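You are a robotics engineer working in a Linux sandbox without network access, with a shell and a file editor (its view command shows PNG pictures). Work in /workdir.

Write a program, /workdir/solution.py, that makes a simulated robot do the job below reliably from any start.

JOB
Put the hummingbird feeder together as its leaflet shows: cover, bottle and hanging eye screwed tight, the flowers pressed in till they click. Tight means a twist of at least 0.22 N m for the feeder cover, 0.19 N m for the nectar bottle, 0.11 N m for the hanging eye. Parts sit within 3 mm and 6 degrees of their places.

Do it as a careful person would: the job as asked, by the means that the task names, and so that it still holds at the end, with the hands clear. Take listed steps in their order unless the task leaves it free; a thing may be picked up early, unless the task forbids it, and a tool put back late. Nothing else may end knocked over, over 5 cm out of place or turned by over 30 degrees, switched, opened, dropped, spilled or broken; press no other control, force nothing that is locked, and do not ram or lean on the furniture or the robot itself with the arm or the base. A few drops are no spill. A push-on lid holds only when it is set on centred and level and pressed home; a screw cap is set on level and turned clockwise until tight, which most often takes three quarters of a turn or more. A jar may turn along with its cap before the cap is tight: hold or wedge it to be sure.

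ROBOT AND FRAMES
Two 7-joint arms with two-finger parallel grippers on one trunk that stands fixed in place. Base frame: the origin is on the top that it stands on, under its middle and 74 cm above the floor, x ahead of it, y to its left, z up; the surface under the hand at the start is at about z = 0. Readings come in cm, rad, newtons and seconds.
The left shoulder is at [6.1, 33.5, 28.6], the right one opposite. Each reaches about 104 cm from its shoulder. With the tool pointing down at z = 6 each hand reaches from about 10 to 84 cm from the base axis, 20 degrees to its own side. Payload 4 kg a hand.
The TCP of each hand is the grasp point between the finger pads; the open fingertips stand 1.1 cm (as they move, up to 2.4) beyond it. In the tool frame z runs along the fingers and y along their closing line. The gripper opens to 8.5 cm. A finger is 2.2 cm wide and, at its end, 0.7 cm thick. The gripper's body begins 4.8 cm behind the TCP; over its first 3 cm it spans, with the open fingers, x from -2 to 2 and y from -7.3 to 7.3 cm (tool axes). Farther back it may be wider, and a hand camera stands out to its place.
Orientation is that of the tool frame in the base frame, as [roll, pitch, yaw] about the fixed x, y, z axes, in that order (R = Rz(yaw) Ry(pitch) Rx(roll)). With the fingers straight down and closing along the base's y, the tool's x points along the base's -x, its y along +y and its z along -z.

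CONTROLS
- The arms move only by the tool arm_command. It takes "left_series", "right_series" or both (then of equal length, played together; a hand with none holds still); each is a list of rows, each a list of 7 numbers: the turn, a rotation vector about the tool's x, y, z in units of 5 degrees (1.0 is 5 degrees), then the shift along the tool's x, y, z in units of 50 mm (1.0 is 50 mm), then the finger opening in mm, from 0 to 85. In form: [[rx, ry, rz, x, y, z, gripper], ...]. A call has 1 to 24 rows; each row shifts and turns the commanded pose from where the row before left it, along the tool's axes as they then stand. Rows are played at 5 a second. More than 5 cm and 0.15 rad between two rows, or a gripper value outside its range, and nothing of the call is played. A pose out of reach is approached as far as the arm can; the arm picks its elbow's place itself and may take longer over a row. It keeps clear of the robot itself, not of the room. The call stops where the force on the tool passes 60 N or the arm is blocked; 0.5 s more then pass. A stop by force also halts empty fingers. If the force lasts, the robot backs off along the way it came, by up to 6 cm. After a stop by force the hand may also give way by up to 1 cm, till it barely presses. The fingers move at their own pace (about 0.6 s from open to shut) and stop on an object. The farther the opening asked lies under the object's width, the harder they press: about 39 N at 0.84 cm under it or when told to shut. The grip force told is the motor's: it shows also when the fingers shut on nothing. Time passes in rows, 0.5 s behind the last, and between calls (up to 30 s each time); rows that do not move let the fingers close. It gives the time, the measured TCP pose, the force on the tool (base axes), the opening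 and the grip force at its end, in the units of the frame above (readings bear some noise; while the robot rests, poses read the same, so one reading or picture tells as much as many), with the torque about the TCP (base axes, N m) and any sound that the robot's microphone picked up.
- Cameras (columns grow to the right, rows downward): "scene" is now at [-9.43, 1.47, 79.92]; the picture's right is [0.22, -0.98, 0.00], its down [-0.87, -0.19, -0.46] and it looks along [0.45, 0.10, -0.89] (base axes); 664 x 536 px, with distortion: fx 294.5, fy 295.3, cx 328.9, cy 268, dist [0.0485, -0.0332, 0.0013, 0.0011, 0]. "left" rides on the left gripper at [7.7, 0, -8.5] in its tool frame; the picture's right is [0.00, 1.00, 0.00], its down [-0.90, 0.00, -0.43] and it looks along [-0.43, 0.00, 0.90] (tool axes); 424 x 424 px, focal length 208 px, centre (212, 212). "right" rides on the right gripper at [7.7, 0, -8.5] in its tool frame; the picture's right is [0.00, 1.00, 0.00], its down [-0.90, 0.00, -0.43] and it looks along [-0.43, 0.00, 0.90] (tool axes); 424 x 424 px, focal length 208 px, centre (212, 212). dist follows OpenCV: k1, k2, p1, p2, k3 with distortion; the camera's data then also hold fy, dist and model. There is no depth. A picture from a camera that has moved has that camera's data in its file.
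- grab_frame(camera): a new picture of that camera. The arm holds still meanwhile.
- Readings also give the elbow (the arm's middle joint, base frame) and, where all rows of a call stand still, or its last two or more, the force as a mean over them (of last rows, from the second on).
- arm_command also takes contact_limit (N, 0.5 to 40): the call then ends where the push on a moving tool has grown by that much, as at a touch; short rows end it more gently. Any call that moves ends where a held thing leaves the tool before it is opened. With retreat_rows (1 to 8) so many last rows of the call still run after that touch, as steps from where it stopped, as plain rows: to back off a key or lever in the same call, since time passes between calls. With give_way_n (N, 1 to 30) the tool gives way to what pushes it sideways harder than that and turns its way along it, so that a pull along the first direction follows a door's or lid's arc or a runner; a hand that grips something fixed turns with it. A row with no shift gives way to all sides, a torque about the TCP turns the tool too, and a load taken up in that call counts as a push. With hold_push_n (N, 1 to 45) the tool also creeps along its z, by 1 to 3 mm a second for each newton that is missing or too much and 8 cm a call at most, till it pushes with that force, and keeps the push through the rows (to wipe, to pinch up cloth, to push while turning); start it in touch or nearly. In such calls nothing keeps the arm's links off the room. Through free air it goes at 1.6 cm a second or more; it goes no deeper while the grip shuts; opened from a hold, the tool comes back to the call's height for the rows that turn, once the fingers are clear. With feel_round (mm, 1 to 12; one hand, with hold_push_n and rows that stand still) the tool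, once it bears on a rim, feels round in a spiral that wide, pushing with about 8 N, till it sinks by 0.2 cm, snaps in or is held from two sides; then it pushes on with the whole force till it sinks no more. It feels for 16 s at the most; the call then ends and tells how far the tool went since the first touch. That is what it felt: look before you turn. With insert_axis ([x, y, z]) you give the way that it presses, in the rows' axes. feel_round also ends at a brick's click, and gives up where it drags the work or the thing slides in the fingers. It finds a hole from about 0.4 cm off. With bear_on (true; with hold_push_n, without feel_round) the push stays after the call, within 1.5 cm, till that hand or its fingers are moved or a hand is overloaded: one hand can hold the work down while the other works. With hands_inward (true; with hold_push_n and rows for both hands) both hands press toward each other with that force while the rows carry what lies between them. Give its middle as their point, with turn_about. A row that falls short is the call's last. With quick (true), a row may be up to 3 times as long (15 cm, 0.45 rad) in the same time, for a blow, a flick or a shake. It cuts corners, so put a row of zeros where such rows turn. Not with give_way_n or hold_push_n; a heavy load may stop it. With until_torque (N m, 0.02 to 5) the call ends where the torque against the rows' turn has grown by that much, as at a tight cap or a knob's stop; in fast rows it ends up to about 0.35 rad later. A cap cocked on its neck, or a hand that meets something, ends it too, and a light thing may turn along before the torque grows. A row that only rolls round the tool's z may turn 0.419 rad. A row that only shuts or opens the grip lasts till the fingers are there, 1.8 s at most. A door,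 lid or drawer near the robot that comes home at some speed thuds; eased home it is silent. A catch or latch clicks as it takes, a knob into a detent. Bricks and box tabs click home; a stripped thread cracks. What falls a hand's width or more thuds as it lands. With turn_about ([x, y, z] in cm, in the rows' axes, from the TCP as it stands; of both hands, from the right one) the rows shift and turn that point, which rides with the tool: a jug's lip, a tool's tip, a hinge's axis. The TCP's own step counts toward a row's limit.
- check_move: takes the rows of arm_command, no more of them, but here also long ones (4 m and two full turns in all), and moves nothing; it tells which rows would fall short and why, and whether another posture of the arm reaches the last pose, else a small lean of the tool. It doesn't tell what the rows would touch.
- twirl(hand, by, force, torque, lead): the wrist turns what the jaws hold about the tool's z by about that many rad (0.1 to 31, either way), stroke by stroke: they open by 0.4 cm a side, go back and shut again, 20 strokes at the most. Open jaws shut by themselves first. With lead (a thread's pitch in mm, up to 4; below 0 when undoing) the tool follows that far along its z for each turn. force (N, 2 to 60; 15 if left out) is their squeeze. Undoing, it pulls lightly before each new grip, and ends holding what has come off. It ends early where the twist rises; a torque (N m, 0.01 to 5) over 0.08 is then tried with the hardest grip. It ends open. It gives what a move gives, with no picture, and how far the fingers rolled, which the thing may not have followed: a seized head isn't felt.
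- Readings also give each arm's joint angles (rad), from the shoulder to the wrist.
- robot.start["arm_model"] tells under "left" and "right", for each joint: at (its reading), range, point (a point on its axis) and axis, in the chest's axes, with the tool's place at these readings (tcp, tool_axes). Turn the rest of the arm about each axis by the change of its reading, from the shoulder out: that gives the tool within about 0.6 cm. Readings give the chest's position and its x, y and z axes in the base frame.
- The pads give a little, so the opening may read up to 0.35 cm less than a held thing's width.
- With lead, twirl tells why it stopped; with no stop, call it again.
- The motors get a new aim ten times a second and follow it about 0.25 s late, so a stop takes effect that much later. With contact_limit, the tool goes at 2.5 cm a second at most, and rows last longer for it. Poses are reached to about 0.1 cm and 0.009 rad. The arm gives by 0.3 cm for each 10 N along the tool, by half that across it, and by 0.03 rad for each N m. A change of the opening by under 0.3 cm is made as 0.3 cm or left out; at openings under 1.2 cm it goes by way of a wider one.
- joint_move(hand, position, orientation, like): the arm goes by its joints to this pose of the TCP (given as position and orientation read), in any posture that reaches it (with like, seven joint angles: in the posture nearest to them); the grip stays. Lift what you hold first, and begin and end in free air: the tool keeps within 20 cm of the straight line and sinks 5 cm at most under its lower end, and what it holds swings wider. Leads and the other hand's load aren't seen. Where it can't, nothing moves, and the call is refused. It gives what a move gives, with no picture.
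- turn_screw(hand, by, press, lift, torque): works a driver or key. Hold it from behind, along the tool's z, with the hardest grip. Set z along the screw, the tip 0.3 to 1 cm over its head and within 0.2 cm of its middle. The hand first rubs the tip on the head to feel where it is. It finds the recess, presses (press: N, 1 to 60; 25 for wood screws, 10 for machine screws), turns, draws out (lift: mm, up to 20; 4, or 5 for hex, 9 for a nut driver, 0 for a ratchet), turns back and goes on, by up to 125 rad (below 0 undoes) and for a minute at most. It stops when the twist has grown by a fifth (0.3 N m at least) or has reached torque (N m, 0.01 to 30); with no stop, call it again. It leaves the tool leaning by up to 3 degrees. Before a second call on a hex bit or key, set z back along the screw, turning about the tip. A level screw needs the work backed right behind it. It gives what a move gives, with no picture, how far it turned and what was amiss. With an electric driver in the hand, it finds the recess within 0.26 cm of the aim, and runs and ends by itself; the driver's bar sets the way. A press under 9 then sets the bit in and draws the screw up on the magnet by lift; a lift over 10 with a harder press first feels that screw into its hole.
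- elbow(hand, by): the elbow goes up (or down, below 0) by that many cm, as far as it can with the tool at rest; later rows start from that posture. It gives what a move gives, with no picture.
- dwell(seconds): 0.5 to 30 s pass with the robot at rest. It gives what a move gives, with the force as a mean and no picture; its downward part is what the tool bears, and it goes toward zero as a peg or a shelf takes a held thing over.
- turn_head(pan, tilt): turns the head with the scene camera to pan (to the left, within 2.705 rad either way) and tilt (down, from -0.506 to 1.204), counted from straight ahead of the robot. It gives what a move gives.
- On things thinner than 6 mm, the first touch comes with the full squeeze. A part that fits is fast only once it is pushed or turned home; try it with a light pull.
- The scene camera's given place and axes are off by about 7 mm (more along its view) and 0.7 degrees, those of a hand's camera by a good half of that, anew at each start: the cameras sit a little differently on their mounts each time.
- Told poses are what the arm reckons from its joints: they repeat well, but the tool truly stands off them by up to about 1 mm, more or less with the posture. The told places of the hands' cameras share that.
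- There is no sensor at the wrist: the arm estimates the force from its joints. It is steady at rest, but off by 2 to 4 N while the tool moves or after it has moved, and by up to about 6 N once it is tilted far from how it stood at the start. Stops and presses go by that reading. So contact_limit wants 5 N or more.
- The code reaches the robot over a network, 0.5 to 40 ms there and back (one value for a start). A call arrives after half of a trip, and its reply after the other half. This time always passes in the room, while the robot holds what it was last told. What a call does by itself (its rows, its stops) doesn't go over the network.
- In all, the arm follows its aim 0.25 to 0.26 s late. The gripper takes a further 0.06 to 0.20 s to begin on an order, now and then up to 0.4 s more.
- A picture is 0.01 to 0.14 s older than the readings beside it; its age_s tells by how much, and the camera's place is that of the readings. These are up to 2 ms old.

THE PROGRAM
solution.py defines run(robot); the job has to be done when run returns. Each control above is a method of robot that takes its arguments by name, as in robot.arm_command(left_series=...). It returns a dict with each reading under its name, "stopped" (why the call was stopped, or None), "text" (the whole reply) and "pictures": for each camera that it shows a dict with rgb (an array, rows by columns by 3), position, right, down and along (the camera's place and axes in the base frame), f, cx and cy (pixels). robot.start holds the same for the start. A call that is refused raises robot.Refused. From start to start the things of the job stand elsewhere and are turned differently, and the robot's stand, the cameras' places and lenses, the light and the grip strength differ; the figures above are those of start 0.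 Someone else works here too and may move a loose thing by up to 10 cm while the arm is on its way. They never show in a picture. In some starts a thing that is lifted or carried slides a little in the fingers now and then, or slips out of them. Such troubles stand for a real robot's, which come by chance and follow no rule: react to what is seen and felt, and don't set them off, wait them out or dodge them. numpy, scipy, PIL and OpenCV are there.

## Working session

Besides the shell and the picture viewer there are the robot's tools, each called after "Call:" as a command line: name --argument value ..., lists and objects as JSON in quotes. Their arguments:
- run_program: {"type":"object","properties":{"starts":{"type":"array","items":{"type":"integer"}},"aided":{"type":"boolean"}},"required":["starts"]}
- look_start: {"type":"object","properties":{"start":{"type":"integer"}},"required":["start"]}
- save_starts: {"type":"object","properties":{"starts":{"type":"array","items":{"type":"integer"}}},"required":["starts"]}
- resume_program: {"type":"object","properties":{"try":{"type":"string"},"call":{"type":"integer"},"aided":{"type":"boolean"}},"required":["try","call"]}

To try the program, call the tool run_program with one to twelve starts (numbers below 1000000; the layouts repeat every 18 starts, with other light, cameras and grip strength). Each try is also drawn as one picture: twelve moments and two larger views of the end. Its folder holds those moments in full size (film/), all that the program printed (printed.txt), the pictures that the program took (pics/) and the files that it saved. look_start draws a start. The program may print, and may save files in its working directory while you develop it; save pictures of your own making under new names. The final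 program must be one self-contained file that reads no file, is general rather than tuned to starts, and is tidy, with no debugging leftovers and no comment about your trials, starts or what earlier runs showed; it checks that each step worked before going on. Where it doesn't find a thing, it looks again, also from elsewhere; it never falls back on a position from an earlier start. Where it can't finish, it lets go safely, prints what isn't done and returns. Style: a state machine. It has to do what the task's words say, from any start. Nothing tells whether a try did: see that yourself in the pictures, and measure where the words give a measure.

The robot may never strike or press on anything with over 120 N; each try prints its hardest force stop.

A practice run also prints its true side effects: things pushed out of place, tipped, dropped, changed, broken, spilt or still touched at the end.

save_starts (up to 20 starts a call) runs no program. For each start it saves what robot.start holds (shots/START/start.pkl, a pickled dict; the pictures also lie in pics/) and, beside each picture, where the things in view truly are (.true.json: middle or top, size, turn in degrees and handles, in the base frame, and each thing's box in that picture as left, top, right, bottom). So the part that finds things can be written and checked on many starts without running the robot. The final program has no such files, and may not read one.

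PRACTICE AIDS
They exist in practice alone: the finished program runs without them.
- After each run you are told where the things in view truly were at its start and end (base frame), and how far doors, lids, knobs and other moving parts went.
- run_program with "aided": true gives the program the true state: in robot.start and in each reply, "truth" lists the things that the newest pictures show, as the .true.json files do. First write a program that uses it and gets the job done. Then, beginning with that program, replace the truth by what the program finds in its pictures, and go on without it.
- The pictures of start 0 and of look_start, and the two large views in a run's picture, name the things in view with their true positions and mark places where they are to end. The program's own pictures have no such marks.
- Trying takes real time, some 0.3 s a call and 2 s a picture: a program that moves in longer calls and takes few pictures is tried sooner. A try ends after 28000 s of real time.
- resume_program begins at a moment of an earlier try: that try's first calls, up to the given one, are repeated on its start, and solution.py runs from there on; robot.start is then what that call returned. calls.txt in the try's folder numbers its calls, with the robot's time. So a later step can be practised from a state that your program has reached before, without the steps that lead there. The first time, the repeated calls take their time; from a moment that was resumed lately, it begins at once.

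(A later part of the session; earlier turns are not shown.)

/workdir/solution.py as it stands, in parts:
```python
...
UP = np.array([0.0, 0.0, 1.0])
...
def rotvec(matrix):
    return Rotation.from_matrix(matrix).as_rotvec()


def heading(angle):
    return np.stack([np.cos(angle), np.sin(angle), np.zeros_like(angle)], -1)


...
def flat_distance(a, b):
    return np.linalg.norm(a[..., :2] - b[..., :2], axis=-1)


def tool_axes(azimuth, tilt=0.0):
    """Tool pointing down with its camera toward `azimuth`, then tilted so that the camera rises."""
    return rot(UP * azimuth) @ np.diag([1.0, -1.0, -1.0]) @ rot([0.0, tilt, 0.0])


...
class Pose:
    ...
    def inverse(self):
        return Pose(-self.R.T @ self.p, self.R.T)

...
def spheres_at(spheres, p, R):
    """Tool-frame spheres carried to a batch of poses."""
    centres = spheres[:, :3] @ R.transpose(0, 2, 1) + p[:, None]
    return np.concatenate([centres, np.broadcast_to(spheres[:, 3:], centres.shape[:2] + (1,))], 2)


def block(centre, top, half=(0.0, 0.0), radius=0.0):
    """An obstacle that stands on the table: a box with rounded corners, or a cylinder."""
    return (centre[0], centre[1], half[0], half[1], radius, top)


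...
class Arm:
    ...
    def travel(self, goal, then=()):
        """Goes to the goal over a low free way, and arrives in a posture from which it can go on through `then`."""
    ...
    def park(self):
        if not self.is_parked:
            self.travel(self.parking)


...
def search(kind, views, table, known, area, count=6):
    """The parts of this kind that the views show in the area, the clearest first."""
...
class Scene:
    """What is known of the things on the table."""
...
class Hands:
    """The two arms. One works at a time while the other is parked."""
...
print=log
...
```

```bash
cd /workdir; cat src/?_*.py > solution.py; cat >> solution.py <<'EOF'

import re
def run(robot):
    s=Scene(); s.blocks=lambda without=None:[block((30,0),5,(40,90)),block((37,69),12,(19,13)),block((47,-9),18,radius=4),block((68,21),28,(10,21))]
    h=Hands(robot,s); L,R=h.arms; base=L.chain.points[0]; shown=0
    for arm,cases in ((R,[(0.1,-1.07+np.pi,-.3),(0.1,1.0,0),(0.1,0.1,0),(-0.7,-.7,0),(-0.7,.87,0),(-0.7,2.44,0)]),(L,[(0,0,-.8),(0,np.pi,.8),(-.7,np.pi-.7,.8),(-.7,-.7,-.8),(0,np.pi,.55),(0,0,-.55),(0,0,-1.1)])):
        arm.other.park()
        for b,az,tilt in cases:
            arm.opening=3.7
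            P=Pose(base*[1,1,0]+heading(b)*19+UP*13,tool_axes(az,tilt))
            try: arm.travel(P)
            except Setback as e: print(arm.side,b,az,tilt,e); continue
            for z in (3.5,9):
                path=[Pose(base*[1,1,0]+heading(b)*(17-.5*k)+UP*z,P.R) for k in range(24)]
                rows,before=[],arm.pose
                for p in path:
                    st=before.inverse()@p; rows.append([*(np.degrees(rotvec(st.R))/5),*(st.p/5),37]); before=p
                r=robot.check_move(**{arm.side+'_series':np.round(rows,4).tolist()})
                if shown<1: print({k:str(v)[:500] for k,v in r.items()}); shown+=1
                m=re.search(r'row (\d+): ([^;]*)',r['text'])
                if not m: print(arm.side,b,round(az,2),tilt,z,'free',r['text'][:60]); continue
                p=path[int(m.group(1))-1]
                d=[(flat_distance(S[:,:3],base)-S[:,3]).min().round(2) for S in (spheres_at(f(3.7),p.p[None],p.R[None])[0] for f in (finger_spheres,hand_spheres))]
                print(arm.side,b,round(az,2),tilt,z,'r',17.5-.5*int(m.group(1)),*d,m.group(2)[:30])
EOF
```

```text
(no output)
```

Call:
run_program --starts '[0]' --aided true

```text
start 0: the program ran to its end; ended at 79 s after 45 calls; force stops 0; side effects: none; picture: runs/026_start0/film.png
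truly, at the start (base frame, cm): perch ring middle [42.5, 44.5, 1.4], turned -90.0 degrees; ant moat middle [47.3, -1.5, 2.0], turned 89.0 degrees; feeder cover middle [16.9, -7.0, 2.4], turned 166.0 degrees; feeding flower middle [22.2, 33.2, 2.1], turned -132.0 degrees; feeding flower middle [18.4, 26.5, 1.2], turned 133.0 degrees; feeding flower middle [25.8, 7.5, 2.1], turned -103.0 degrees; feeding flower middle [22.7, 38.8, 2.1], turned 60.0 degrees; nectar bottle middle [47.4, -9.0, 9.3], turned -90.0 degrees; hanging eye middle [33.9, 2.9, 1.6], turned 44.0 degrees; teal board middle [35.9, 21.0, 1.3], turned -90.0 degrees; nectar basin middle [31.4, 23.5, 2.6], turned -90.0 degrees; orange t-shirt middle [41.9, 68.2, 3.8], its own corners (two of the hem, then the upper outer ends) [[40.4, 66.2, 0.5], [41.2, 71.3, 0.6], [38.4, 76.6, 0.5], [47.0, 63.6, 0.5]], the middle of its top edge [41.5, 70.8, 7.4], 18% lying open; hummingbird feeder leaflet middle [63.3, 21.0, 13.3], turned -90.0 degrees; dryer ball middle [24.7, 64.5, 3.2], turned -90.0 degrees; wash basket middle [36.9, 69.0, 2.8], turned -90.0 degrees; folded teal t-shirt middle [44.0, -26.3, 3.1], turned -89.0 degrees
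truly, at the end (base frame, cm): perch ring middle [42.5, 44.5, 1.4], turned -90.0 degrees; ant moat middle [47.3, -1.5, 2.0], turned 89.0 degrees; feeder cover middle [16.9, -7.0, 2.4], turned 166.0 degrees; feeding flower middle [22.2, 33.2, 2.1], turned -132.0 degrees; feeding flower middle [18.4, 26.5, 1.2], turned 133.0 degrees; feeding flower middle [25.8, 7.5, 2.1], turned -103.0 degrees; feeding flower middle [22.7, 38.8, 2.1], turned 60.0 degrees; nectar bottle middle [47.4, -9.0, 9.3], turned -90.0 degrees; hanging eye middle [33.9, 2.9, 1.6], turned 44.0 degrees; nectar basin middle [31.4, 23.5, 2.6], turned -90.0 degrees; teal board middle [35.9, 21.0, 1.3], turned -90.0 degrees; dryer ball middle [24.7, 64.5, 3.2], turned -90.0 degrees; hummingbird feeder leaflet middle [63.3, 21.0, 13.3], turned -90.0 degrees; wash basket middle [36.9, 69.0, 2.8], turned -90.0 degrees; orange t-shirt middle [41.9, 68.2, 3.8], its own corners (two of the hem, then the upper outer ends) [[40.4, 66.2, 0.5], [41.2, 71.3, 0.6], [38.4, 76.6, 0.5], [47.0, 63.6, 0.5]], the middle of its top edge [41.5, 70.8, 7.4], 18% lying open
17, 18, 19, 20, 21, 22, 23, 24 (row 14: the arm would meet the robot's body; short by 0.4 cm and 0.0 rad; no clear posture reaches the last pose from here)", 'right hand would fall short': "row 14, 15, 16, 17, 18, 19, 20, 21, 22, 23, 24 (row 14: the arm would meet the robot's body; short by 0.4 cm and 0.0 rad; no clear posture reaches the last pose from here)", 'truth': "[{'name': 'perch ring', 'centre': [42.5, 44.5, 1.4], 'size': [17.0, 17.0, 1.0], 'yaw': -90.0, 'tilt': 0, 'foot_top_z': [0.9, 1.9]}, {'name': 'ant moat', 'centre': [47.3, -1.5, 2.0], 'size': [5.4, 5.4, 2.2], 'yaw': 89.0, 'tilt': 0, 'foot_top_z': [0.9, 3.1]}, {'name': 'feeder cover', 'centre':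 [16.9, -7.0, 2.4], 'size': [12.5, 12.5, 3.4], 'yaw': 166.0, 'tilt': 6, 'foot_top_z': [-0.2, 4.9]}, {'name': 'feeding flower', 'centre': [22.2, 33.2, 2.1], 'size': [2.5, 2.3, 2.4], 'yaw': -132.0, 'tilt': 0, '", 'pictures': '{}'}
right 0.1 1.0 0 3.5 r 10.5 7.71 5.7 the arm would meet the robot's
right 0.1 1.0 0 9 r 10.5 7.71 5.7 the arm would meet the robot's
right 0.1 0.1 0 3.5 r 10.5 9.58 4.61 the arm would meet the robot's
right 0.1 0.1 0 9 r 10.5 9.58 4.61 the arm would meet the robot's
right -0.7 -0.7 0 3.5 r 10.5 9.58 4.61 the arm would meet the other a
right -0.7 -0.7 0 9 r 10.5 9.58 4.61 the arm would meet the robot's
right -0.7 0.87 0 3.5 r 11.5 8.42 5.78 the arm would meet the robot's
right -0.7 0.87 0 9 r 11.5 8.42 5.78 the arm would meet the robot's
right -0.7 2.44 0 3.5 r 14.5 13.52 4.73 the arm would meet the robot's
right -0.7 2.44 0 9 r 14.5 13.52 4.73 the arm would meet the robot's
left 0 0 -0.8 3.5 r 7.0 4.94 8.25 the arm would meet the robot's
left 0 0 -0.8 9 r 7.5 5.4 8.71 the arm would meet the robot's
left 0 3.14 0.8 3.5 r 7.0 4.94 6.59 the arm would meet the robot's
left 0 3.14 0.8 9 r 7.5 5.4 7.09 the arm would meet the robot's
left -0.7 2.44 0.8 3.5 r 6.5 4.48 6.1 the arm would meet the robot's
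left -0.7 2.44 0.8 9 r 7.5 5.4 7.09 the arm would meet the robot's
left -0.7 -0.7 -0.8 3.5 r 6.5 4.48 7.8 the arm would meet the robot's
left -0.7 -0.7 -0.8 9 r 7.0 4.94 8.25 the arm would meet the robot's
left 0 3.14 0.55 3.5 r 8.5 6.62 4.9 the arm would meet the robot's
left 0 3.14 0.55 9 r 8.0 6.14 4.41 the arm would meet the robot's
left 0 0 -0.55 3.5 r 6.5 4.73 6.19 joint 4 at its end (1 is at th
left 0 0 -0.55 9 r 7.0 5.2 6.68 the arm would meet the robot's
left 0 0 -1.1 3.5 r 7.5 5.28 9.12 the arm would meet the robot's
left 0 0 -1.1 9 r 7.5 5.28 9.12 the arm would meet the robot's
```

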